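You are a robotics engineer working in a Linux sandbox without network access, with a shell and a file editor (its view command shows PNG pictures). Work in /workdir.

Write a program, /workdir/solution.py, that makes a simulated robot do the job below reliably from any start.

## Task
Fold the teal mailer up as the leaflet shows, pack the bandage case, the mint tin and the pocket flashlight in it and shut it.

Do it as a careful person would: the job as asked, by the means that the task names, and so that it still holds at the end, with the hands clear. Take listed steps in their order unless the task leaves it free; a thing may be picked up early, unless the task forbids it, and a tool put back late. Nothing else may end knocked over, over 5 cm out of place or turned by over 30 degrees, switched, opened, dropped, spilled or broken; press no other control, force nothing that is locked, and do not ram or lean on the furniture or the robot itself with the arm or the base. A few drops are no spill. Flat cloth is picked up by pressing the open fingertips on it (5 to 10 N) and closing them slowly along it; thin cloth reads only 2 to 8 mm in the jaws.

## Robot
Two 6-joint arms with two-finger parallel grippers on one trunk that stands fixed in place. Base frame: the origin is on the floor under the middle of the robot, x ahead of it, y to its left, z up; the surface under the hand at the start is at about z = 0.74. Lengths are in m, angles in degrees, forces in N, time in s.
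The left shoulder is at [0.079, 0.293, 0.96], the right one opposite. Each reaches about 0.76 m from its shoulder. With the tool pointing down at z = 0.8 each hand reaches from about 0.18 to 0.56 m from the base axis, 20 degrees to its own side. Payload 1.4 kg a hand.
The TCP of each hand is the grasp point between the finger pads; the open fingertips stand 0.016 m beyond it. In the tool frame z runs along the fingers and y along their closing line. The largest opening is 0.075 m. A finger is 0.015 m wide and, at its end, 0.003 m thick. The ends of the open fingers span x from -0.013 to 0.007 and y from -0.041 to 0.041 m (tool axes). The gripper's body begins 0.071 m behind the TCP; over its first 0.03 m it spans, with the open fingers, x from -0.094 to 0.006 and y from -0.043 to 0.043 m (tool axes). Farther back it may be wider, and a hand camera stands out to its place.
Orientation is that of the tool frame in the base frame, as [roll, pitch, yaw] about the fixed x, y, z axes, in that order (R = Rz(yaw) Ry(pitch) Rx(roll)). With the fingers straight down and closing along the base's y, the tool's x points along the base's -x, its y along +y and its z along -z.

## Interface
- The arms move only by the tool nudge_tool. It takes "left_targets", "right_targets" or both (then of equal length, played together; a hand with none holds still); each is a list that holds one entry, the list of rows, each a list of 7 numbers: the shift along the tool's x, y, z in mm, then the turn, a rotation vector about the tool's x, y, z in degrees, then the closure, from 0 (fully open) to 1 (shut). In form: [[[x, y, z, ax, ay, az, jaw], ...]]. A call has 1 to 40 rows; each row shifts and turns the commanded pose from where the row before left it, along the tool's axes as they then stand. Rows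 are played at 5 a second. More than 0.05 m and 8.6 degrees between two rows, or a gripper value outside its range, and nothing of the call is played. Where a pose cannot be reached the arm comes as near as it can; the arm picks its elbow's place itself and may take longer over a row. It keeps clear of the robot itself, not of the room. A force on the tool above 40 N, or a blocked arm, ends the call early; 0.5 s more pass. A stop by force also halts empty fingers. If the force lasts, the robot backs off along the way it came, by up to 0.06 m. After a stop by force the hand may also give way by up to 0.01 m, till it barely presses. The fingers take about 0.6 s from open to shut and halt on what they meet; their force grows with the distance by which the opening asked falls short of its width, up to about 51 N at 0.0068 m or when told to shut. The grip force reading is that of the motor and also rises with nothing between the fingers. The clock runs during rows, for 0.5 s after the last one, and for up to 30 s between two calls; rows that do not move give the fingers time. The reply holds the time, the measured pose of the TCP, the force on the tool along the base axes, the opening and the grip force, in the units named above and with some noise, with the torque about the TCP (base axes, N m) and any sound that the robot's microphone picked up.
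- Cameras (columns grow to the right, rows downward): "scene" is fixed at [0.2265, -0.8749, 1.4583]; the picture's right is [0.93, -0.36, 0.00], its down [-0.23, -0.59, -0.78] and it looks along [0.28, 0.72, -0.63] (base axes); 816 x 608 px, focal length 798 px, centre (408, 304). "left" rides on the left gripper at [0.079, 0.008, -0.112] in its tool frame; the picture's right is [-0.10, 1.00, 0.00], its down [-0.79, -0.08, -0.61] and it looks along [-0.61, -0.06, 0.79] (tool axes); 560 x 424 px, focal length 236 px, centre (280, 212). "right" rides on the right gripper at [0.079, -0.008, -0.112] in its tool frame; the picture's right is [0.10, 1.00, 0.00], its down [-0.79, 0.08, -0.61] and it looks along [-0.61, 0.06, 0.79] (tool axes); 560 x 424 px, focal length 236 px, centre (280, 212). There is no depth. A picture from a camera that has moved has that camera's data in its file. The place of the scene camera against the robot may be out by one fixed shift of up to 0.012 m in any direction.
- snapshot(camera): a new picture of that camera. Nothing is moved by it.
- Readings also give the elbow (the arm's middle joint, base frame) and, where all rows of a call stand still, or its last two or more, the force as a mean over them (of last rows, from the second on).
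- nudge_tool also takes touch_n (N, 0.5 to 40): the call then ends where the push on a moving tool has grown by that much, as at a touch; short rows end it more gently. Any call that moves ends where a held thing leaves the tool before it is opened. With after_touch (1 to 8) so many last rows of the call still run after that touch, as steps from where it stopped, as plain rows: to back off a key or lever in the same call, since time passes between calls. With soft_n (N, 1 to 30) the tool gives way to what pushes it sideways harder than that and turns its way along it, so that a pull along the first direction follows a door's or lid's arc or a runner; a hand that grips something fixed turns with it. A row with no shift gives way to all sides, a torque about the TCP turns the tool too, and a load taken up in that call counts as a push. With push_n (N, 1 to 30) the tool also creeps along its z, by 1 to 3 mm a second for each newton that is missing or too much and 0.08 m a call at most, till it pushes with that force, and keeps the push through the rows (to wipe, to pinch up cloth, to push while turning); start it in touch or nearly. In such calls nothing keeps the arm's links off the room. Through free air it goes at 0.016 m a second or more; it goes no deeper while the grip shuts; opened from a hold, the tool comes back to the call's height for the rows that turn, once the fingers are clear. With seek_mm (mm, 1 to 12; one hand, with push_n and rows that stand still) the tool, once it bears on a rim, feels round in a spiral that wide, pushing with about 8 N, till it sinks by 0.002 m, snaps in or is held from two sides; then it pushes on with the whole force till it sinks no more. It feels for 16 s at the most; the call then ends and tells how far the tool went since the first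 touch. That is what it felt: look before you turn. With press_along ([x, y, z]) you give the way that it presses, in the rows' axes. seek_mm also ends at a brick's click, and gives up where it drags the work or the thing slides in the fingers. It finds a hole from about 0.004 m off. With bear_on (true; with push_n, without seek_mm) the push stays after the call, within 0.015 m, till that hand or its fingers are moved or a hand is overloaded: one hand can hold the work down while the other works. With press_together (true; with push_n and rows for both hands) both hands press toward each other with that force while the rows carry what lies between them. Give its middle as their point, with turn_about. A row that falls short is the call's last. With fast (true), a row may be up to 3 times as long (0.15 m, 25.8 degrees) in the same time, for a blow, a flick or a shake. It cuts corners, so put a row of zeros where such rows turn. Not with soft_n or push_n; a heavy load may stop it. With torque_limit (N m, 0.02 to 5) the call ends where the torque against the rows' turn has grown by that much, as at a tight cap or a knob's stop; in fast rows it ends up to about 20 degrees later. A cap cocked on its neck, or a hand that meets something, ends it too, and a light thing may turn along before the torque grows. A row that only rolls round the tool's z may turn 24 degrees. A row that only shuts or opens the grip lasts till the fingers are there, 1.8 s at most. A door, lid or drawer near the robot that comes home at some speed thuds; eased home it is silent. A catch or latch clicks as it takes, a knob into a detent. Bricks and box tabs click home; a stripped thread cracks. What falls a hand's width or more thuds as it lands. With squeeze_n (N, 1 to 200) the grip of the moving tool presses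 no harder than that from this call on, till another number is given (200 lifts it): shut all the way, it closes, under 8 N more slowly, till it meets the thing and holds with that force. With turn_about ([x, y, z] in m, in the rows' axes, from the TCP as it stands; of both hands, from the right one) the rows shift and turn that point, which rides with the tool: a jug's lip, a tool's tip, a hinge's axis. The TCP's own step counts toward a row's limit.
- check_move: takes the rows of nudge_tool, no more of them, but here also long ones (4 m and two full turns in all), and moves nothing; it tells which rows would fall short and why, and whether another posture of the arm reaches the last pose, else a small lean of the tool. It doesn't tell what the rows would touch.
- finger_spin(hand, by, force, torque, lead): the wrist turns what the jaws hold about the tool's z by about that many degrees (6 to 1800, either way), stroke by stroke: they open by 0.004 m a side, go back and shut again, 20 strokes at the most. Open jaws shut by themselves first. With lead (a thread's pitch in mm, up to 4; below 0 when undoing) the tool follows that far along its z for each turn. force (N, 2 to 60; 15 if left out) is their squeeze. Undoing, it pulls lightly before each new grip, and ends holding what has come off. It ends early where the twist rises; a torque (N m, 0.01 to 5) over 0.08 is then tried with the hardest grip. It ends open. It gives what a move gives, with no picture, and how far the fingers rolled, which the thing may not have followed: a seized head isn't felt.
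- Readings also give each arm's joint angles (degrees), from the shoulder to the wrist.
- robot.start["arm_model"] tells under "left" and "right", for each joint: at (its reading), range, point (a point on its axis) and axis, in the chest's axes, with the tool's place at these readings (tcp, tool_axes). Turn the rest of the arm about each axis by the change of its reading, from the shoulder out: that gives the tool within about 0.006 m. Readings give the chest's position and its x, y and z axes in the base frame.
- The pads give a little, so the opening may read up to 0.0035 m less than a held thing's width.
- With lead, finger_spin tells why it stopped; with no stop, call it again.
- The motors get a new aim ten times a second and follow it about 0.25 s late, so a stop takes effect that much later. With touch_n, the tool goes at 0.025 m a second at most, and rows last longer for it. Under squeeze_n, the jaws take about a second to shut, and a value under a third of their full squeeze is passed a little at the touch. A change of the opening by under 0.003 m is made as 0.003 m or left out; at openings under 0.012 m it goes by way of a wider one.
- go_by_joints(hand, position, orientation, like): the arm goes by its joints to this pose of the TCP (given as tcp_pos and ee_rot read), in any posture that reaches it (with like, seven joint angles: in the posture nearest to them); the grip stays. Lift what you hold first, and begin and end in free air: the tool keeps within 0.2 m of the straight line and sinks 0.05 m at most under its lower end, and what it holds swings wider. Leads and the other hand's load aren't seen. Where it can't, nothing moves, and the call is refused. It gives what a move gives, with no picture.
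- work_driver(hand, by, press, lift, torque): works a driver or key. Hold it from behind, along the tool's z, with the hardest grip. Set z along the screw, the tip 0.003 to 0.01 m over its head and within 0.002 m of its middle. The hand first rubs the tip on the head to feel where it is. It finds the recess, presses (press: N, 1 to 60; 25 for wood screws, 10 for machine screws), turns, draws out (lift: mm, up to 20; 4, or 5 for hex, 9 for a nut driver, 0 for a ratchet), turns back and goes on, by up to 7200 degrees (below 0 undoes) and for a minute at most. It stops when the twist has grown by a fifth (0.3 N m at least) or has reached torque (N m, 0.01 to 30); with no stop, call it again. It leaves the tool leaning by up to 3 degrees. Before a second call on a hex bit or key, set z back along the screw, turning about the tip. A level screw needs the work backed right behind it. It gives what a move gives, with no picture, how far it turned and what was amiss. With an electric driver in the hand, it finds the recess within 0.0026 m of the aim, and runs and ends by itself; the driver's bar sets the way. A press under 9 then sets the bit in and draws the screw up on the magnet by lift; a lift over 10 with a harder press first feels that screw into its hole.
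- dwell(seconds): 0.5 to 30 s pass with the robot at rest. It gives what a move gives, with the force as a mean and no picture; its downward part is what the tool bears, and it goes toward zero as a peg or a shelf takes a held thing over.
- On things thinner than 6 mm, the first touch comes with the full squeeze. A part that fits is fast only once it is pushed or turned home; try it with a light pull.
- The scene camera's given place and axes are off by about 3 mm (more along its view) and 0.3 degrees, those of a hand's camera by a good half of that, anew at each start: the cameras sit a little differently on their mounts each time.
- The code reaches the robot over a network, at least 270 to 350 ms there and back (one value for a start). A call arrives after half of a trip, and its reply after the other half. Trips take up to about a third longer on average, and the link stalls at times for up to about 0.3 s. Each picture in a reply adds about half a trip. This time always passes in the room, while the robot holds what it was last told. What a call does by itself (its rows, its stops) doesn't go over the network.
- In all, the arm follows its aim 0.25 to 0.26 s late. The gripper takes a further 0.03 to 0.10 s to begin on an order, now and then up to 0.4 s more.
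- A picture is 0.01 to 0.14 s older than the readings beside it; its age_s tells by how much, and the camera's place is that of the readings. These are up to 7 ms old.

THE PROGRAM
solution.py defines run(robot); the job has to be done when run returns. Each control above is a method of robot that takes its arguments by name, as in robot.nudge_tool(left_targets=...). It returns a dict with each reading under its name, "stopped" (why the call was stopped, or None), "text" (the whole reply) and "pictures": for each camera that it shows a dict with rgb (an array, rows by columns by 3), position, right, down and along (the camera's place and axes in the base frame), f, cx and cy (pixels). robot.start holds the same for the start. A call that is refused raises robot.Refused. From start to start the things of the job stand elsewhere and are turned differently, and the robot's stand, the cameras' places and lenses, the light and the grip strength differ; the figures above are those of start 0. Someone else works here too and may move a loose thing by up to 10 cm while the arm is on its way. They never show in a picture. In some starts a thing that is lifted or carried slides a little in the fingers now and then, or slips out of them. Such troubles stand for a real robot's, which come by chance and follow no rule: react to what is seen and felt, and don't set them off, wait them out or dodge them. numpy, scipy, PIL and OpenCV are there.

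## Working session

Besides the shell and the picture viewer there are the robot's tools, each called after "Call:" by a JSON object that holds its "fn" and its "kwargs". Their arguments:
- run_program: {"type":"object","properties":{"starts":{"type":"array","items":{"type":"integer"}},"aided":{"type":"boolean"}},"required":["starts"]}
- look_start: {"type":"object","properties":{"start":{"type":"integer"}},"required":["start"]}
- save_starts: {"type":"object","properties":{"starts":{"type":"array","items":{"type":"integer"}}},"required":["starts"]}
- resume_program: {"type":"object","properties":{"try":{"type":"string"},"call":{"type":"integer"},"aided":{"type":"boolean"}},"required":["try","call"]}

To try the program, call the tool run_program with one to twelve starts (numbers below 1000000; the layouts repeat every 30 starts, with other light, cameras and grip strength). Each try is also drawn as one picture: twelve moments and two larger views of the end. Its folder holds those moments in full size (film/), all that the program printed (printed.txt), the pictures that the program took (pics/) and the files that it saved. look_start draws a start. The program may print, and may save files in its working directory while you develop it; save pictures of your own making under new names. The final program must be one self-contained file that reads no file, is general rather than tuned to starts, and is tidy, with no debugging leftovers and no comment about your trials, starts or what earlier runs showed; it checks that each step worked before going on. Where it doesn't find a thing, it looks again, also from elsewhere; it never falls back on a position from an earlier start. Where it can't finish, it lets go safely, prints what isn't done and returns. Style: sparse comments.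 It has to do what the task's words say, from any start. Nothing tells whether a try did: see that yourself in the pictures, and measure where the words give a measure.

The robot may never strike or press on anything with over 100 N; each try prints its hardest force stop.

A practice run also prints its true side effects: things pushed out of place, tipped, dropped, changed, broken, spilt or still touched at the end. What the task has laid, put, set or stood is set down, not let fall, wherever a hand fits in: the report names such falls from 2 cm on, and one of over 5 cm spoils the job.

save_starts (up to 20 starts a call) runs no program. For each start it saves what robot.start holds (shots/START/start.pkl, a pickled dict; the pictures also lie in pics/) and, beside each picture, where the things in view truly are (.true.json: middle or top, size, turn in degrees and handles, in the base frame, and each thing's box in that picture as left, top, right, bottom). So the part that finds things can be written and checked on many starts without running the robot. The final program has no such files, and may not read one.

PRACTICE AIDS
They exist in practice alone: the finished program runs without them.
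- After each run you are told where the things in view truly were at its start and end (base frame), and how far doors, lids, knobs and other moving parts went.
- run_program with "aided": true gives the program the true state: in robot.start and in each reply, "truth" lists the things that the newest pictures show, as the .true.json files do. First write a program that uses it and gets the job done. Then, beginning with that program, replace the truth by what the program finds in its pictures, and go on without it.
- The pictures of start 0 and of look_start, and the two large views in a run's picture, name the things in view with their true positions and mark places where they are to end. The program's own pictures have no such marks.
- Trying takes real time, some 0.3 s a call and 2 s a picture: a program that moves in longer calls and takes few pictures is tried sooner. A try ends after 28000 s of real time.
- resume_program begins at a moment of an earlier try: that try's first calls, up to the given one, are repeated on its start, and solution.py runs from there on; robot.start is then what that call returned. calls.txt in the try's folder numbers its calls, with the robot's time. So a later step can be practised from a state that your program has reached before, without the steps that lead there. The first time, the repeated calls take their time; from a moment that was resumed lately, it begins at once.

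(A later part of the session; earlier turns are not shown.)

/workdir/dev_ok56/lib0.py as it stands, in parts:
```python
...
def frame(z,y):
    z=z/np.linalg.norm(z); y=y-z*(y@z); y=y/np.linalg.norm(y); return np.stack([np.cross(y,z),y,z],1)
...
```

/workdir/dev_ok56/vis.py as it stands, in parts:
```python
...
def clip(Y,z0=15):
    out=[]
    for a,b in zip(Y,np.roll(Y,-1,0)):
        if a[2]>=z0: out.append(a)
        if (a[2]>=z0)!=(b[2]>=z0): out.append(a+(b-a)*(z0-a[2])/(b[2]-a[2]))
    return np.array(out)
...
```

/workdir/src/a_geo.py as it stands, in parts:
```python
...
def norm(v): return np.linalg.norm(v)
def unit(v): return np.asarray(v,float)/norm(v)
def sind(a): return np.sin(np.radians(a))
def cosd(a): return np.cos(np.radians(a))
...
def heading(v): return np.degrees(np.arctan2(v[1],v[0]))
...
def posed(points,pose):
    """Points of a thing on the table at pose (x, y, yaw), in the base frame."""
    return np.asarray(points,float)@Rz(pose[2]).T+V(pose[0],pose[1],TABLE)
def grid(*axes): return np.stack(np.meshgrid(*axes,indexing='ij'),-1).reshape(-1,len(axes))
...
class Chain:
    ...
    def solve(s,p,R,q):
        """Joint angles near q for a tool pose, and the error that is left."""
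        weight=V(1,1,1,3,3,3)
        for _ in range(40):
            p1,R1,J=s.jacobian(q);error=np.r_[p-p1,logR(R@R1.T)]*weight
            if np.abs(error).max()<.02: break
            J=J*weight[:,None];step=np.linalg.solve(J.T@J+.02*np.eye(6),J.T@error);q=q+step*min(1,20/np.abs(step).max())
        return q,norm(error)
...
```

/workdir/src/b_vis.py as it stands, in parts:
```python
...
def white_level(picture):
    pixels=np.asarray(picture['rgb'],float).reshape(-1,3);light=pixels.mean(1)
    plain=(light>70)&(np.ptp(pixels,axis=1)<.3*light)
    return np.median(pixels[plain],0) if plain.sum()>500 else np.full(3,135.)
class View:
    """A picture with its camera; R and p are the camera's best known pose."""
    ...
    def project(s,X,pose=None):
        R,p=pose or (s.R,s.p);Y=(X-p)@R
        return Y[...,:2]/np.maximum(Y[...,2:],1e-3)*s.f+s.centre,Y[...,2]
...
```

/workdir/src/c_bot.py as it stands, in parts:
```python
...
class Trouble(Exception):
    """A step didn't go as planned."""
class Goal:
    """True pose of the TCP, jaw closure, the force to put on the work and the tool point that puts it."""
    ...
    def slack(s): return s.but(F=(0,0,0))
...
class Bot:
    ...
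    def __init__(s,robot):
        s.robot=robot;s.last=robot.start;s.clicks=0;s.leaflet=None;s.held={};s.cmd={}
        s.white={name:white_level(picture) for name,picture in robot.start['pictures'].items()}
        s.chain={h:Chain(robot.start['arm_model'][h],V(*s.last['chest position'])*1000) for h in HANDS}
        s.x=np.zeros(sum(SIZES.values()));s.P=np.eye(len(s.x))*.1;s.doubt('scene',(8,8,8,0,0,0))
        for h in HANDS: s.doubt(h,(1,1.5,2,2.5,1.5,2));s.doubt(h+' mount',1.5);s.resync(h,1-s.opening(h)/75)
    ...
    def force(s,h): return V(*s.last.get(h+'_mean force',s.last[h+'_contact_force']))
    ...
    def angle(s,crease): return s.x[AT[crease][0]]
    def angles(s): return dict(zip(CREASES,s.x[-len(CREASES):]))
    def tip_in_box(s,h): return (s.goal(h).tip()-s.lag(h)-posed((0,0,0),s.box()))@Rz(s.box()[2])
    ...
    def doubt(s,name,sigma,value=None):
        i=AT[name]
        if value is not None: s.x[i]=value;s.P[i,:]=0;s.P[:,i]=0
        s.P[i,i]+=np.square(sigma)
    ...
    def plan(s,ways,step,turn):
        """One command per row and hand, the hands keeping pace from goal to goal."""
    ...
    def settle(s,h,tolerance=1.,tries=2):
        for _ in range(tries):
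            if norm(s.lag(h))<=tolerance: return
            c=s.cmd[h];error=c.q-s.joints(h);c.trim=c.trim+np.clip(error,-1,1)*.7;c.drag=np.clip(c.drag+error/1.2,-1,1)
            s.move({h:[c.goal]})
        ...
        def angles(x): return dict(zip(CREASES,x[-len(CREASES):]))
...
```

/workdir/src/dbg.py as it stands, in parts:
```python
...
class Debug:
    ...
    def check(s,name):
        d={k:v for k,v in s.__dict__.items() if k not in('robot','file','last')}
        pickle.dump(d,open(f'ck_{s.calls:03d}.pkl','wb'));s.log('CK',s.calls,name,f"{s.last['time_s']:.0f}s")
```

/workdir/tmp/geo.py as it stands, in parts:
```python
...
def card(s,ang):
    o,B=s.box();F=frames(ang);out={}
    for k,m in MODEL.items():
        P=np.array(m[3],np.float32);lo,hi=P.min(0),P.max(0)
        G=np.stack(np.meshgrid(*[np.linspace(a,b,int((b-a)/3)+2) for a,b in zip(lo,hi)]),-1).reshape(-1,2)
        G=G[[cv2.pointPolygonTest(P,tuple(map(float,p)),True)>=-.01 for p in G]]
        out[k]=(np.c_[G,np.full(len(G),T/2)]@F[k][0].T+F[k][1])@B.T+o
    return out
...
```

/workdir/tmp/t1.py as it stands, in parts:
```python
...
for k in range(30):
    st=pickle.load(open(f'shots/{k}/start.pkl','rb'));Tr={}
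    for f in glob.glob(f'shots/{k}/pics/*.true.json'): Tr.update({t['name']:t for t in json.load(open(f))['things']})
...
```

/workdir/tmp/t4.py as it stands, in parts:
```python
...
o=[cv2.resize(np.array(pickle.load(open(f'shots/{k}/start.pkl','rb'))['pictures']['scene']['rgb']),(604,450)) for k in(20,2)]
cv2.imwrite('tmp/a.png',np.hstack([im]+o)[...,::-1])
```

```bash
cd /workdir; cat > src/d_fold.py <<'E'
def lean(forward=0,inward=0):
    """Direction of the fingers, tipped toward the lid and toward the box's middle."""
    return unit([-np.tan(np.radians(inward)),np.tan(np.radians(forward)),-1])
def turned(a): return V(-sind(a),cosd(a),0)
def swung(a): return V(-sind(a),cosd(a))
def lid_corner(a): return V(61.5,72.3)+119.4*swung(a)
class Flap:
    """A flat panel as one finger raises it, in the plane square to its crease."""
    def __init__(s,bot,h,crease,outward,length,plate,skew,stiffness):
        s.bot,s.h,s.length,s.plate,s.skew,s.stiffness=bot,h,length,plate,V(*skew),stiffness
        s.crease,s.outward=V(*crease,0),V(*outward,0)
    def at(s,r,z,F=(0,0),tilt=.22,jaw=0,swing=0):
        return s.bot.at(s.h,s.crease+s.outward*r+UP*z,s.skew-UP-s.outward*tilt,turned(s.plate+swing),jaw,s.outward,s.outward*F[0]+UP*F[1])
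    def finger(s):
        d=s.bot.tip_in_box(s.h)*V(SIDE[s.h],1,1)-s.crease;d=V(d@s.outward,d[2]);return norm(d),heading(d)
class Folder(Bot):
    """The folds. Each is written for the right hand, in the box's frame."""
    def park(s,*hands):
        ways={}
        for h in hands or HANDS:
            rest=Goal((330,s.box()[1]-230*SIDE[h],TABLE+180),Rz(20*SIDE[h])@DOWN,1);now=s.goal(h).slack()
            ways[h]=[now.but(UP*max(0,TABLE+130-now.p[2])),rest.but(jaw=now.jaw),rest]
        s.move(ways,step=45)
    def hold(s,h,x,y,force,plate=20,forward=5,inward=25):
        def over(z,F=0): return s.at(h,(x,y,CARD+z),lean(forward,inward),turned(plate),F=-F*UP)
        s.held[h]=over(0,force);s.move({h:[over(88),over(10),over(0),s.held[h]]})
    def release(s,h,up=90):
        now=s.goal(h).slack();s.held.pop(h,None);return [now,now.but(UP*up)]
    def work(s,h,way,**options):
        """One hand works while the other, pressing the card down, takes up half of its sideways push."""
        held=s.held[OTHER[h]];working,holding=[],[]
        for goal in way:
            F=goal.F*V(1,1,0);line=unit((held.tip()-goal.tip())*V(1,1,0))
            if F@line>.75*norm(F)>0: F=F+.7*(line*(F@F)/(F@line)-F)
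            working.append(goal.but(F=F+goal.F*UP));holding.append(held.but(F=held.F*UP-F/2))
        s.move({h:working,OTHER[h]:holding},**options)
    def follow(s,h,way,gain=.15,tolerance=7,**options):
        """Along a way on which the card resists, making up for the lag as it shows."""
        extra=np.zeros(3)
        for i in range(0,len(way),2):
            part=way[i:i+2]
            for _ in range(3):
                s.work(h,[goal.but(F=goal.F+extra) for goal in part],hold=1,**options);lag=s.lag(h);part=part[-1:]
                s.log('  follow',s.tip_in_box(h),lag@Rz(s.box()[2]),s.opening(h),s.ang())
                extra=extra*.8+gain*lag;extra*=min(1,4/(norm(extra)+1e-9))
                if norm(lag)<tolerance: break
    def lift(s,flap,top=65):
        """Press a finger pad against the panel's edge and take it up by friction."""
        h,L,P=flap.h,flap.length,flap.at;push=4.5+1.3*flap.stiffness
        def on_edge(a): return P(*(ray(a)*(L-2)-V(0,1)),ray(a+90)*(flap.stiffness+.5)*min(a/12,1)-ray(a)*push*np.interp(a,(15,50),(1,.45)))
        s.move({h:[P(L+8,80)]},step=45)
        for _ in range(4):
            s.move({h:[P(L+8,12)]});s.glance(h);s.move({h:[P(L+7,5)]});s.settle(h,2.5)
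            s.work(h,[P(L+7,0),P(L+7,0,(0,-5)),P(L+7,0,(0,-5)),P(L,0,(-push,-5))],step=4,hold=2);r,a=flap.finger();s.log('  push',V(r-L,a),s.ang())
            if r>L-14:
                s.work(h,[P(L,0,(-push,-2))]+[on_edge(a) for a in(0,2,4,6,9,12,16,21,27,34,42,50,58,66,74,82) if a<=top+1],step=50,hold=1);r,a=flap.finger();s.log('  lift',V(r-L,a),s.ang())
            raised=r>L-14 and a>top/2;clear=ray(a*.45)*L+V(10,12)
            s.work(h,[s.goal(h).slack(),P(*clear) if raised else P(L+12,12)]+[P(clear[0],L+70)]*(raised and top>70));s.doubt('box',(3,3,1.5))
            if raised: return
        raise Trouble('a panel could not be lifted')
    def sweep(s,flap,swing=0):
        """Reach under a raised panel and lay it over flat, so that it springs back to upright."""
        h,L,P,k=flap.h,flap.length,flap.at,flap.stiffness;r=L-19;angles=(108,126,144,162,180)
        def under(u): return P((L-14)*(1-u),6+(r-6)*u,V(.1*u-1.6,(1-u)*.7*(u>0))*k,.45,.45)
        def over(a,f=1): return P(*(ray(a)*r+V(0,(a-90)/45*CARD)),ray(a+90)*f*k*(1.1+a/250),.45-(a-90)/300,.45,swing*min(1,(a-90)/45))
        s.move({h:[P(L+10,L*.6,tilt=.45,jaw=.45),P(L+8,6,tilt=.45,jaw=.45)]})
        s.work(h,[under(u) for u in(0,.25,.5,.75,1)]+[over(a) for a in angles]+[over(180,1+2.2/k)],step=15,hold=2);s.log('  flat',V(*flap.finger()),s.ang())
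        s.work(h,[over(a,(a-90)/120) for a in angles[-2::-1]]+[P(0,r,tilt=.45,jaw=.45),P(20,L+25,tilt=.45,jaw=.45)],step=25);s.doubt('box',(3,3,1.5))
    def fold_front(s):
        flap=Flap(s,'right',(35,-61.5),(0,-1),70.5,90,(-.3,0,0),3.5)
        s.hold('left',0,37,20,plate=55,inward=36,forward=-12)
        if s.angle('front')<22: s.lift(flap)
        s.sweep(flap,25);s.move({'left':s.release('left')});s.doubt('front',5,84)
        for h in HANDS: s.doubt(h+' front ear',8,-36)
    def fold_back_ear(s,h):
        flap=Flap(s,h,(99.8,92),(1,0),58.2,0,(0,.15,0),1.2);s.hold(OTHER[h],45,35,15)
        if s.angle(h+' back ear')<22: s.lift(flap)
        s.sweep(flap);s.move({OTHER[h]:s.release(OTHER[h])});s.doubt(h+' back ear',5,92)
    def fold_front_ear(s,h):
        """Pinch the standing ear and roll the wrist until it lies against the front wall."""
        ear=h+' front ear';s.hold(OTHER[h],45,10,12,inward=28)
        def P(b,v=50,jaw=1):
            a=s.angle('front');up,inward=V(0,-cosd(a),sind(a)),V(0,sind(a),cosd(a))
            def along(b): return V(cosd(b),0,0)+inward*sind(b)
            return s.at(h,V(99.8,-61.5,CARD/2)+up*v+along(b)*37,-up,along(max(b,10)),jaw)
        s.move({h:[P(s.angle(ear),130,.3),P(s.angle(ear),90,.3)]},step=45);s.glance(h,ear);b=s.angle(ear);first=max(b,8)
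        s.move({h:[P(b,85,.3),P(b,52,.3),P((b+first-8)/2,50,.6),P(first,50,.7),P(first)]},hold=2,squeeze_n=200);s.log('  pinched',s.opening(h),s.ang())
        s.move({h:[P(b) for b in np.arange(176,first,-8)[::-1]]},turn=8.2,hold=1);s.log('  swept',s.opening(h),s.ang())
        s.move({h:[P(b) for b in range(160,87,-8)]+[P(88,jaw=.7),P(88,110,.7)]},turn=8.2)
        s.move({OTHER[h]:s.release(OTHER[h])});s.doubt(ear,5,90);s.doubt('front',3);s.doubt('box',(3,3,1.5))
    def curl_side(s,h):
        """Lift the side strip by its end, which bends its three creases the right way."""
        s.hold(OTHER[h],10,5,15);s.lift(Flap(s,h,(177,5),(1,0),74,0,(0,.2,0),1.9),82)
        s.move({OTHER[h]:s.release(OTHER[h])});s.doubt(h+' top',12,25);s.doubt(h+' inner',8,15);s.doubt(h+' outer',3)
    def on_ear(s,h,wall,lag,ear,jaw=1,out=0,F=(0,0,0)):
        """The fingers on both faces of a back ear, with the tool's tilt lag degrees behind the back wall's."""
        v=V(0,cosd(wall),sind(wall));u=V(cosd(ear),0,0)+V(0,-sind(wall),cosd(wall))*sind(ear);d=u*cosd(lag)+v*sind(lag)
        return s.at(h,V(99.8,61.5,CARD/2)+v*np.interp(lag,(0,50),(34,37))+u*np.interp(lag,(0,50),(27,35))+d*out,-d,v,jaw,F=F)
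    def take_ear(s,h,lag):
        def P(jaw,out=0,lag=lag): return s.on_ear(h,s.angle('back'),lag,s.angle(h+' back ear'),jaw,out)
        near=P(.42,65,lag-6);s.move({h:[near.but(V(-20,0,50)),near]},step=40);s.glance(h)
        s.move({h:[P(.42,35),P(.42)]});s.settle(h);s.move({h:[P(1)]},hold=3,squeeze_n=200);s.log('  pinch',s.lag(h),s.opening(h),s.ang())
    def leave_ear(s,h):
        now=s.goal(h).slack();s.held.pop(h,None)
        s.move({h:[now,now.but(jaw=.55),now.but(jaw=.55),now.but(-60*now.R[:,2],.55)]});s.doubt(h+' back ear',2)
    def swing_back(s,h,lag,top,ear):
        walls,ears=np.linspace(s.angle('back'),top,7),np.interp(range(7),(0,3),(s.angle(h+' back ear'),ear))
        s.move({h:[s.on_ear(h,wall,lag,e,F=-3*UP) for wall,e in zip(walls,ears)]},hold=1,turn=5);s.log('  swung',s.lag(h),s.ang())
        s.x[AT['box'][:2]]-=s.lag(h)[:2];s.doubt('box',(3,3,2));s.doubt('back',3,top);s.doubt(h+' back ear',3,ear)
    def raise_back(s):
        """The hands take turns at the back ears; the left one ends holding the wall upright."""
        s.take_ear('left',-7);s.swing_back('left',-7,50,76)
        s.take_ear('right',45);s.leave_ear('left');s.swing_back('right',45,94,s.angle('right back ear'))
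        s.take_ear('left',50);s.leave_ear('right')
        s.held['left']=s.on_ear('left',85,50,s.angle('left back ear'),F=-9*UP);s.move({'left':[s.held['left']]},hold=1)
        s.doubt('box',(5,5,3));s.doubt('back',3,87)
    def roll_way(s,h):
        """One finger raises the side strip and leads its end over the ears and down inside; the other backs the wall."""
        a0,bend0=s.angle(h+' outer'),s.angle(h+' top')+s.angle(h+' inner')
        def P(p,tilt,gap,F=(0,0)): return s.at(h,(p[0],18,p[1]),(-sind(tilt)*cosd(40),sind(40),-cosd(tilt)*cosd(40)),(0,1,0),1-gap/75,(-1,0,0),(F[0],0,F[1]))
        def between(p,q,F): return P(p,-heading(q-p),norm(q-p),F)
        def face(a,bend,r): return V(103.2,CARD/2)+76*ray(a)+r*ray(a+bend)-3*ray(a+bend+90)
        edge,low=face(a0,bend0,74),face(a0,62,30)
        way=[P((200,150),20,10),P(edge+(25,60),35,8),P(edge+(22,10),45,8),P((max(edge[0],low[0])+10,low[1]),45,8)]
        for u in np.linspace(0,1,9):
            a,bend=a0+(90-a0)*u,62+8*u;p,F=face(a,bend,30+6*u),ray(a+bend+75)*(2+1.5*u)
            way.append(P(p,45,8+50*min(1,1.5*u),F) if u<1 else between(p,V(105,60),F))
        for a,r,z in((178,38,57),(195,42,48),(210,45,40),(225,46,33),(240,46,29),(255,46,27)):
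            way.append(between(V(99,73+3*(a<200))+ray(a)*r-ray(a+90)*3,V(104.5,z),(-3,-3.5*(a<245))))
        return way
    def roll_side(s,h):
        s.move({h:[s.goal(h).but(UP*50)]+s.roll_way(h)[:2]},step=40);s.glance(h);way=s.roll_way(h)
        s.move({h:way[2:4]},step=20);s.work(h,way[4:],step=12,hold=1);s.log('  in',s.lag(h),s.opening(h),s.ang())
    def seat(s,h):
        """Pinch the rolled wall and press it down with the palm until both tabs click."""
        def P(z,gap,F=0): return s.at(h,(100,-36,z),lean(40),(0,1,0),1-gap/75,F=-F*UP,depth=-71)
        s.clicks=0;F=14;s.move({h:[P(92,0)]},hold=3,squeeze_n=9);s.move({h:[P(79,0,F)]},hold=3)
        for push,gap in((22,0),(28,0),(28,16),(32,16),(32,16),(32,0),(34,0),(34,0)):
            if s.clicks>=2: break
            F+=push-s.force(h)[2];s.move({h:[P(79,gap,F)]},hold=4,squeeze_n=6);s.log('  seat',gap,s.tip_in_box(h),s.opening(h),s.force(h),s.ang())
        if s.clicks<2: raise Trouble('the tabs did not click')
        s.held[h]=P(76,0,10);s.move({h:[s.held[h]]},squeeze_n=25);s.doubt('front',1.5,87)
        for crease in('outer','top','inner','front ear','back ear'): s.doubt(f'{h} {crease}',1,90)
    def leave_wall(s,h):
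        now=s.goal(h).slack();s.held.pop(h,None);free=now.but(jaw=.55)
        return [now,now,free,free,free.but(Rz(s.box()[2])@V(0,-.15,1)*(TABLE+125-free.p[2]))]
    def close_sides(s):
        s.raise_back();s.check('raised');s.roll_side('right');s.seat('right');s.leave_ear('left');s.check('right');s.roll_side('left');s.seat('left')
        s.move({h:[s.goal(h).but(jaw=.55)]*2+[goal.but(jaw=.55) for goal in s.leave_wall(h)[2:]] for h in HANDS})
        s.doubt('back',1,89.5);s.doubt('front',1,89.5);s.doubt('box',(4,4,2))
    def on_wall(s,h,jaw=1,up=0,F=(0,0,0)): return s.at(h,(100,-27,56+up),lean(42),(0,1,0),jaw,F=F)
    def take_wall(s,h):
        s.move({h:[s.on_wall(h,.5,110),s.on_wall(h,.5,60)]},step=45);s.glance(h)
        s.move({h:[s.on_wall(h,.5,35),s.on_wall(h,.5)]});s.settle(h,2.5);s.move({h:[s.on_wall(h)]},hold=2,squeeze_n=40);s.log('  wall',s.opening(h),s.lag(h),s.ang())
        if not 5<s.opening(h)<16: raise Trouble('missed the side wall')
    def carry(s,h,target):
        """Slide the box by the wall that the hand holds."""
        start=s.box();shift=V(*target)-start;pull=V(*shift[:2],0)@Rz(start[2]);pull*=V(SIDE[h],1,1)*2/(norm(pull)+5);way=[]
        for u in np.linspace(0,1,5): s.x[AT['box']]=start+shift*u;way.append(s.on_wall(h,F=pull*(u<1)))
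        s.move({h:way},step=20,turn=4,hold=1);s.doubt('box',(6,6,3));s.look('scene',h)
    def lid_angle(s): return s.angle('lid')+s.angle('back')-90
    def wing_way(s,h):
        """A level hand pushes the wing round and pinches it flat against the lid."""
        Y=61.5-53*sind(s.lid_angle())
        def P(x,y,gap,F=(0,0),z=125): return s.at(h,(x,y,z),(-cosd(20),0,-sind(20)),UP,1-gap/75,(0,-1,0),(*F,0))
        def behind(b):
            normal,load,ahead=ray(90-b),min(1,b/15),max(0,cosd(b));p=V(92.2,Y-9*load*ahead)+45*ray(-b)+normal*(1.3+3*ahead)
            return P(*p,np.interp(b,(0,60),(12,55)) if b<110 else Y+np.interp(b,(110,140),(8,1.3))-p[1],-normal*V(3,3*(b<100))*load)
        come=[P(180,Y+22,12,z=180),P(155,Y+22,12),P(137,Y+16,12),behind(0)]
        leave=[behind(150),behind(135),P(72,Y-45,56),P(150,Y-45,56),P(175,Y-45,56,z=190)]
        return come,[behind(b) for b in range(15,166,15)]+[P(48,Y-3.7,0)],leave
    def fold_wing(s,h):
        g=OTHER[h];s.take_wall(g);s.carry(g,WING_POSE[h])
        s.held[g]=s.on_wall(g,F=-10*UP);s.move({g:[s.held[g]]})
        s.move({h:[s.goal(h).but(UP*30),s.wing_way(h)[0][0]]},step=45);s.glance(h);come,push,leave=s.wing_way(h)
        s.move({h:come[1:]});s.follow(h,push[:8],step=15)
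        s.work(h,push[8:],hold=3,step=15,squeeze_n=30);s.log('  flat',s.opening(h),s.ang());s.work(h,leave);s.doubt(h+' wing',4,92);s.doubt('lid',4)
        s.park(h);s.carry(g,LID_POSE);s.move({g:s.leave_wall(g)})
    def press_rim(s,h):
        def P(z,F=0,slant=8): return s.at(h,(98,22,74+z),lean(5,31),turned(-8),F=F*lean(0,slant))
        s.move({h:[P(60).but(Rz(s.box()[2])@V(30*SIDE[h],0,0)),P(25)]},step=45);s.glance(h);s.move({h:[P(8)]});s.settle(h,1.5,3)
        s.held[h]=P(0,17);s.move({h:[P(0),P(-1,3,25),P(0,7,20),s.held[h]]},step=5,hold=1);s.log('  rim',s.tip_in_box(h),s.force(h),s.ang())
        if s.tip_in_box(h)[2]<58: raise Trouble('slipped off the rim')
    def crease_tuck(s,h):
        def P(lid,tuck,jaw=1,out=0,tilt=None):
            along=swung(lid+tuck if tilt is None else tilt)
            return s.at(h,(30,*(lid_corner(lid)+45*swung(lid+tuck)+out*along)),(0,*-along),(-1,0,0),jaw)
        def near(out): return P(s.lid_angle(),s.angle('tuck'),.3,out,max(30,s.lid_angle()+s.angle('tuck')))
        s.move({h:[s.goal(h).but(UP*40),near(50).but(Rz(s.box()[2])@V(130*SIDE[h],-60,0)),near(50)]},step=45);s.glance(h,'lid','tuck')
        s.move({h:[near(25),near(0)]});s.settle(h,2.5)
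        lid,tuck=s.lid_angle(),s.angle('tuck');bend=max(0,30-lid-tuck);start=V(lid+.4*bend,tuck+.6*bend)
        s.move({h:[P(*start,.75),P(*start)]},hold=3,squeeze_n=200);s.log('  pinch',s.opening(h),s.ang())
        s.move({h:[P(*a) for a in np.linspace(start,(-18,112),9)]},hold=1,turn=6);s.log('  swung',s.opening(h),s.ang())
        s.move({h:[P(-8,88),P(0,60),P(0,60,.6),P(0,60,.6),P(0,60,.6,40)]});s.doubt('tuck',6,60);s.doubt('lid',5,0)
    def lid_way(s,h):
        """One finger bends the tuck under while the other brings the lid down, then presses it home."""
        lid0,tuck0=s.lid_angle(),s.angle('tuck');lid1=max(lid0+8,21)
        def on_tuck(lid,tuck,off=0): return lid_corner(lid)+41*swung(lid+tuck)+(CARD/2+off)*swung(lid+tuck-90)
        def on_lid(lid,off=0): return lid_corner(lid)-22*swung(lid)+(CARD/2+off)*swung(lid-90)
        def P(p,tilt,gap,F=(0,0),finger=-1): return s.at(h,(20,*p),lean(tilt),(-1,0,0),1-gap/75,(0,finger,0),(0,*F))
        def both(lid,tuck):
            tilt,p,normal=max(30,lid-8),on_tuck(lid,tuck),swung(lid-90)
            gap=(lid_corner(lid)-p)@ray(tilt)+CARD if tilt>lid else (on_lid(lid)-p)@normal/(ray(tilt)@normal)
            return P(p,tilt,gap,2*swung(lid+90)-4*swung(lid))
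        come=[P(on_tuck(lid0,tuck0,off),30,70) for off in(45,8)]
        bend=[P(on_tuck(lid0+(lid1-lid0)*u,tuck0+(116-tuck0)*u,1),30,70,-4.5*min(1,2*u)*unit(swung(lid0)+swung(lid1+tuck0-90+u*40))) for u in np.arange(1,7)/6]
        ride=[both(lid,116) for lid in np.linspace(lid1,53,6)]+[both(60,114),both(66,110)]
        home=[P(on_lid(lid),tilt,gap,F*swung(lid+90),1) for lid,tilt,gap,F in((66,42,42,2.5),(67,28,48,3),(72,26,66,4),(80,26,72,5),(90,26,72,7),(90,26,72,11))]
        return come,bend,ride,home,[P(on_lid(90,off),26,72,finger=1) for off in(0,80)]
    def shut_lid(s,h):
        s.move({h:[s.goal(h).but(UP*30),s.lid_way(h)[0][0]]},step=45);s.glance(h,'lid','tuck');come,bend,ride,home,leave=s.lid_way(h)
        s.move({h:come});s.follow(h,bend,step=12);s.follow(h,ride,step=12,tolerance=9,gain=.1)
        for i in(0,2,4): s.work(h,home[i:i+2],step=12,hold=2);s.log('  home',s.tip_in_box(h),s.force(h),s.ang())
        s.move({h:leave,OTHER[h]:s.release(OTHER[h],60)});s.doubt('lid',2,90);s.doubt('tuck',1,90)
    def glance(s,h,*creases):
        before=s.box();s.look('scene',h,creases=creases)
        if s.held and norm((s.box()-before)*V(1,1,2))>30: raise Trouble('the box has moved')
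WING_POSE={'left':(430,0,-88),'right':(415,10,-108)};LID_POSE=(430,0,-90)
E
cat > tmp/fake.py <<'E'
import pickle,sys
for f in('a_geo','b_vis','c_bot','d_fold'): exec(open(f'/workdir/src/{f}.py').read())
class Rb: start=pickle.load(open('/workdir/shots/0/start.pkl','rb'))
class Fake(Folder):
    rec=None;stage=''
    def log(s,*a): pass
    ang=check=log_limit=log
    def look(s,*a,**k): pass
    def move(s,ways,step=30,turn=7,hold=0,**k):
        for h,p in s.plan(ways,step,turn).items():
            s.cmd[h]=p[-1];s.rec+=[(s.stage,h,c) for c in p[1:]]
        s.clicks=2
    def true(s,h): return (s.goal(h).p,s.goal(h).R) if h in s.cmd else Folder.true(s,h)
    def opening(s,h): return 9
def record(pose):
    s=Fake(Rb);s.rec=[];s.x[AT['box']]=pose;s.park();s.rec=[]
    def go(n,f,*a): s.stage=n;f(*a);s.park()
    go('front',s.fold_front)
    for h in HANDS: go('fear'+h[0],s.fold_front_ear,h)
    for h in HANDS: go('bear'+h[0],s.fold_back_ear,h)
    for h in HANDS: go('curl'+h[0],s.curl_side,h)
    go('sides',s.close_sides)
    return s
def handpts(jaw):
    F=[(x,(1-jaw)*37.5+t,z) for x,z,t in((6,16,2.5),(-4,16,2.5),(-25,-8,6),(6,-8,6),(-50,-30,13),(6,-30,13),(-94,-52,21),(6,-60,24))];F=np.array(F)
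    return np.vstack([F,F*[1,-1,1],grid((-94,6),(-43,43),(-95,-71)),grid((-80,-10),(-32,32),(-200,-140)),grid((76,100),(-18,18),(-133,-109))])
E
cat > tmp/t2.py <<'E'
exec(open('tmp/fake.py').read())
for pose in[(425,0,-90),(425,80,-90),(425,140,-90),(425,80,-100),(425,80,-80),(425,140,-100),(425,-80,-90),(425,-80,-100),(380,0,-90),(450,0,-90)]:
    s=record(pose);out={}
    for n,h,c in s.rec:
        q=s.chain[h].solve(*c.pose,c.q)[0];ch=s.chain[h];m=np.minimum(q-ch.range[:,0],ch.range[:,1]-q);e=ch.solve(c.goal.p,c.goal.R,c.q)[1]
        v=(m.min()-e,h[0]+str(m.argmin()+1));out[n]=min(out.get(n,(99,'')),v)
    print(pose,' '.join(f'{n}:{m:.0f}{j}' for n,(m,j) in out.items()))
E
time python3 tmp/t2.py
```

```text
(425, 0, -90) front:17l4 fearl:11l6 fearr:11r6 bearl:25l4 bearr:25l4 curll:25l4 curlr:25l4 sides:18l4
(425, 80, -90) front:18l4 fearl:23r4 fearr:1r6 bearl:23r4 bearr:-13r3 curll:23r4 curlr:23r4 sides:-4r4
(425, 140, -90) front:14l4 fearl:20r4 fearr:1r6 bearl:20r4 bearr:-22r3 curll:20r4 curlr:20r4 sides:-25r4
(425, 80, -100) front:2l4 fearl:23r4 fearr:1r6 bearl:18l4 bearr:23r4 curll:23r4 curlr:23r4 sides:12r4
(425, 80, -80) front:23r4 fearl:11l6 fearr:14r6 bearl:20r4 bearr:-12r3 curll:23r4 curlr:23r4 sides:-22r4
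(425, 140, -100) front:2l4 fearl:20r4 fearr:1r6 bearl:14l4 bearr:-20r3 curll:-1r3 curlr:-0r3 sides:-13r4
(425, -80, -90) front:-6l3 fearl:1l6 fearr:23l4 bearl:-13l3 bearr:23l4 curll:23l4 curlr:23l4 sides:-19l3
(425, -80, -100) front:-18l4 fearl:14l6 fearr:11r6 bearl:-12l3 bearr:20l4 curll:23l4 curlr:23l4 sides:-25l4
(380, 0, -90) front:25l4 fearl:7l6 fearr:7r6 bearl:25l4 bearr:25l4 curll:25l4 curlr:25l4 sides:19l3
(450, 0, -90) front:2l4 fearl:13l6 fearr:13r6 bearl:-0l3 bearr:-0l3 curll:-1l3 curlr:-1r3 sides:-9l3
real	0m27.743s
user	0m27.591s
sys	0m0.197s
```

```bash
cd /workdir; cat > tmp/t2.py <<'E'
exec(open('tmp/fake.py').read())
L=pickle.load(open('tmp/leaf.pkl','rb'))
def clear(P,l):
    Q=(P-V(l[0],l[1],TABLE))@Rz(l[2]);d=np.stack([-Q[:,0],Q[:,0]-424,Q[:,2]*.5-Q[:,1]*.866,Q[:,1]-160]);d=np.linalg.norm(np.maximum(d,0),axis=0)+np.minimum(d.max(0),0);return d.min(),d.argmin()
def pts(s,stages):
    P=[];b=s.box()
    for n,h,c in s.rec:
        if n in stages and c.goal.p[2]<TABLE+150: P.append(handpts(c.goal.jaw)@c.goal.R.T+c.goal.p)
    return (np.vstack(P)-posed((0,0,0),b))@Rz(b[2])
s=record((385,0,-90));card=np.c_[np.vstack([e[0] for e in EDGES.values()])];card=np.c_[card,0*card[:,0]]
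A=np.vstack([pts(s,['front']),card]);B={n:pts(s,[n]) for n in('fearr','bearr','curlr','sides')};B['card']=card
pickle.dump((A,B),open('tmp/sweep.pkl','wb'))
for k,l in L.items():
    a=[clear(posed(A,p),l)[0] for p in[(425,0,-90),(422,30,-94),(420,60,-97)]]
    r=[min((*clear(posed(P,p),l),n) for n,P in B.items()) for p in[(385,0,-90),(370,35,-91),(355,70,-92),(340,105,-93)]]
    if min(a[0],r[0][0])<45: print(k,l.round(),np.round(a),[(round(d),n,B[n][i].round().astype(int).tolist()) for d,i,n in r])
for pose in[(422,30,-94),(420,60,-97),(420,60,-92),(385,0,-90),(355,70,-92),(340,105,-93),(340,105,-88)]:
    s=record(pose);out={}
    for n,h,c in s.rec:
        q=s.chain[h].solve(*c.pose,c.q)[0];ch=s.chain[h];m=np.minimum(q-ch.range[:,0],ch.range[:,1]-q);e=ch.solve(c.goal.p,c.goal.R,c.q)[1]
        v=(m.min()-e,h[0]+str(m.argmin()+1));out[n]=min(out.get(n,(99,'')),v)
    print(pose,' '.join(f'{n}:{m:.0f}{j}' for n,(m,j) in out.items()))
E
time python3 tmp/t2.py
```

```text
1 [683. -71. -95.] [-15.  -6.   9.] [(-9, 'card', [84, 307, 0]), (17, 'card', [84, 307, 0]), (50, 'card', [84, 307, 0]), (82, 'card', [84, 307, 0])]
2 [ 701. -135.  -97.] [39. 53. 68.] [(49, 'card', [87, 300, 0]), (81, 'card', [87, 300, 0]), (114, 'card', [87, 300, 0]), (145, 'card', [152, 224, 0])]
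4 [585. -95. -69.] [-50. -40. -27.] [(-28, 'card', [87, 300, 0]), (-8, 'card', [129, 231, 0]), (12, 'card', [152, 224, 0]), (46, 'card', [152, 224, 0])]
5 [ 527. -185.  -81.] [12. 29. 50.] [(7, 'bearr', [196, 176, 70]), (22, 'bearr', [207, 176, 70]), (46, 'bearr', [218, 176, 70]), (80, 'bearr', [218, 176, 70])]
8 [651. -99. -98.] [-11.   0.  14.] [(11, 'card', [88, 268, 0]), (41, 'card', [88, 280, 0]), (66, 'card', [141, 227, 0]), (91, 'card', [152, 224, 0])]
10 [ 720.  -53. -106.] [-20. -11.  -1.] [(12, 'card', [72, 315, 0]), (33, 'card', [72, 315, 0]), (57, 'card', [79, 312, 0]), (86, 'card', [79, 312, 0])]
12 [ 676. -176. -104.] [32. 51. 71.] [(62, 'card', [152, 224, 0]), (89, 'card', [152, 224, 0]), (120, 'card', [152, 224, 0]), (152, 'card', [152, 224, 0])]
15 [ 677. -152.  -96.] [24. 40. 57.] [(57, 'card', [135, 229, 0]), (80, 'card', [152, 224, 0]), (108, 'card', [152, 224, 0]), (139, 'card', [152, 224, 0])]
16 [ 471. -193.  -84.] [-9.  6. 22.] [(-33, 'bearr', [218, 176, 70]), (-8, 'bearr', [227, 173, 87]), (21, 'bearr', [237, 170, 109]), (57, 'bearr', [237, 170, 109])]
22 [755. -96. -83.] [23. 35. 50.] [(53, 'card', [79, 312, 0]), (81, 'card', [79, 312, 0]), (111, 'card', [79, 312, 0]), (143, 'card', [84, 307, 0])]
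25 [ 524. -151.  -69.] [-46. -27.  -5.] [(-32, 'card', [155, 220, 0]), (3, 'card', [155, 220, 0]), (34, 'bearr', [207, 176, 70]), (54, 'bearr', [218, 176, 70])]
27 [ 620. -111.  -92.] [-29. -15.  -3.] [(-2, 'card', [112, 237, 0]), (21, 'card', [135, 229, 0]), (45, 'card', [152, 224, 0]), (76, 'card', [152, 224, 0])]
28 [ 613. -152.  -87.] [-5. 11. 31.] [(4, 'card', [152, 224, 0]), (37, 'card', [155, 220, 0]), (71, 'card', [155, 220, 0]), (106, 'card', [155, 220, 0])]
29 [672. -89. -79.] [-8.  3. 19.] [(0, 'card', [87, 300, 0]), (32, 'card', [87, 300, 0]), (65, 'card', [87, 300, 0]), (98, 'card', [87, 300, 0])]
(422, 30, -94) front:13l4 fearl:23l6 fearr:1r6 bearl:24r4 bearr:24r4 curll:24r4 curlr:24r4 sides:18r4
(420, 60, -97) front:9l4 fearl:23r4 fearr:1r6 bearl:23r4 bearr:23r4 curll:23r4 curlr:23r4 sides:15r4
(420, 60, -92) front:17l4 fearl:23r4 fearr:1r6 bearl:23r4 bearr:19r3 curll:23r4 curlr:23r4 sides:13r4
(385, 0, -90) front:25l4 fearl:7l6 fearr:7r6 bearl:25l4 bearr:25l4 curll:25l4 curlr:25l4 sides:20l3
(355, 70, -92) front:23r4 fearl:23r4 fearr:1r6 bearl:23r4 bearr:23r4 curll:23r4 curlr:23r4 sides:7l3
(340, 105, -93) front:22r4 fearl:22r4 fearr:1r6 bearl:22r4 bearr:22r4 curll:22r4 curlr:22r4 sides:3l3
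(340, 105, -88) front:22r4 fearl:19l3 fearr:1r6 bearl:22r4 bearr:22r4 curll:22r4 curlr:22r4 sides:1l3
real	0m15.523s
user	0m15.535s
sys	0m0.133s
```

```bash
cd /workdir; cat > tmp/t3.py <<'E'
import pickle
for f in('a_geo','b_vis'): exec(open(f'src/{f}.py').read())
xs=np.arange(900,100,-7.);ys=np.arange(900,-900,-7.);G=grid(xs,ys,[740.]).reshape(len(xs),len(ys),3);ims=[]
for k in range(30):
    st=pickle.load(open(f'shots/{k}/start.pkl','rb'));im=np.zeros(G.shape,np.float32)
    for n in('right','left','scene'):
        p=st['pictures'][n];v=View(n,p,white_level(p));u=v.project(G)[0].astype('f4');a=cv2.remap(v.image,u,None,cv2.INTER_LINEAR);m=(a.mean(2)>.42)|(im.mean(2)==0);im[m]=a[m]
    im=np.uint8(np.clip(im*150,0,255))
    for y in(600,500,-500,-600): im[::4,int((900-y)/7)]=(255,0,0)
    im[int((900-284)/7),::4]=(255,0,0)
    cv2.putText(im,str(k),(3,14),0,.5,(255,0,0),2);ims.append(im)
cv2.imwrite('tmp/a.png',np.vstack([np.hstack(ims[i:i+5]) for i in range(0,30,5)])[...,::-1])
E
python3 tmp/t3.py
```

```text
(no output)
```

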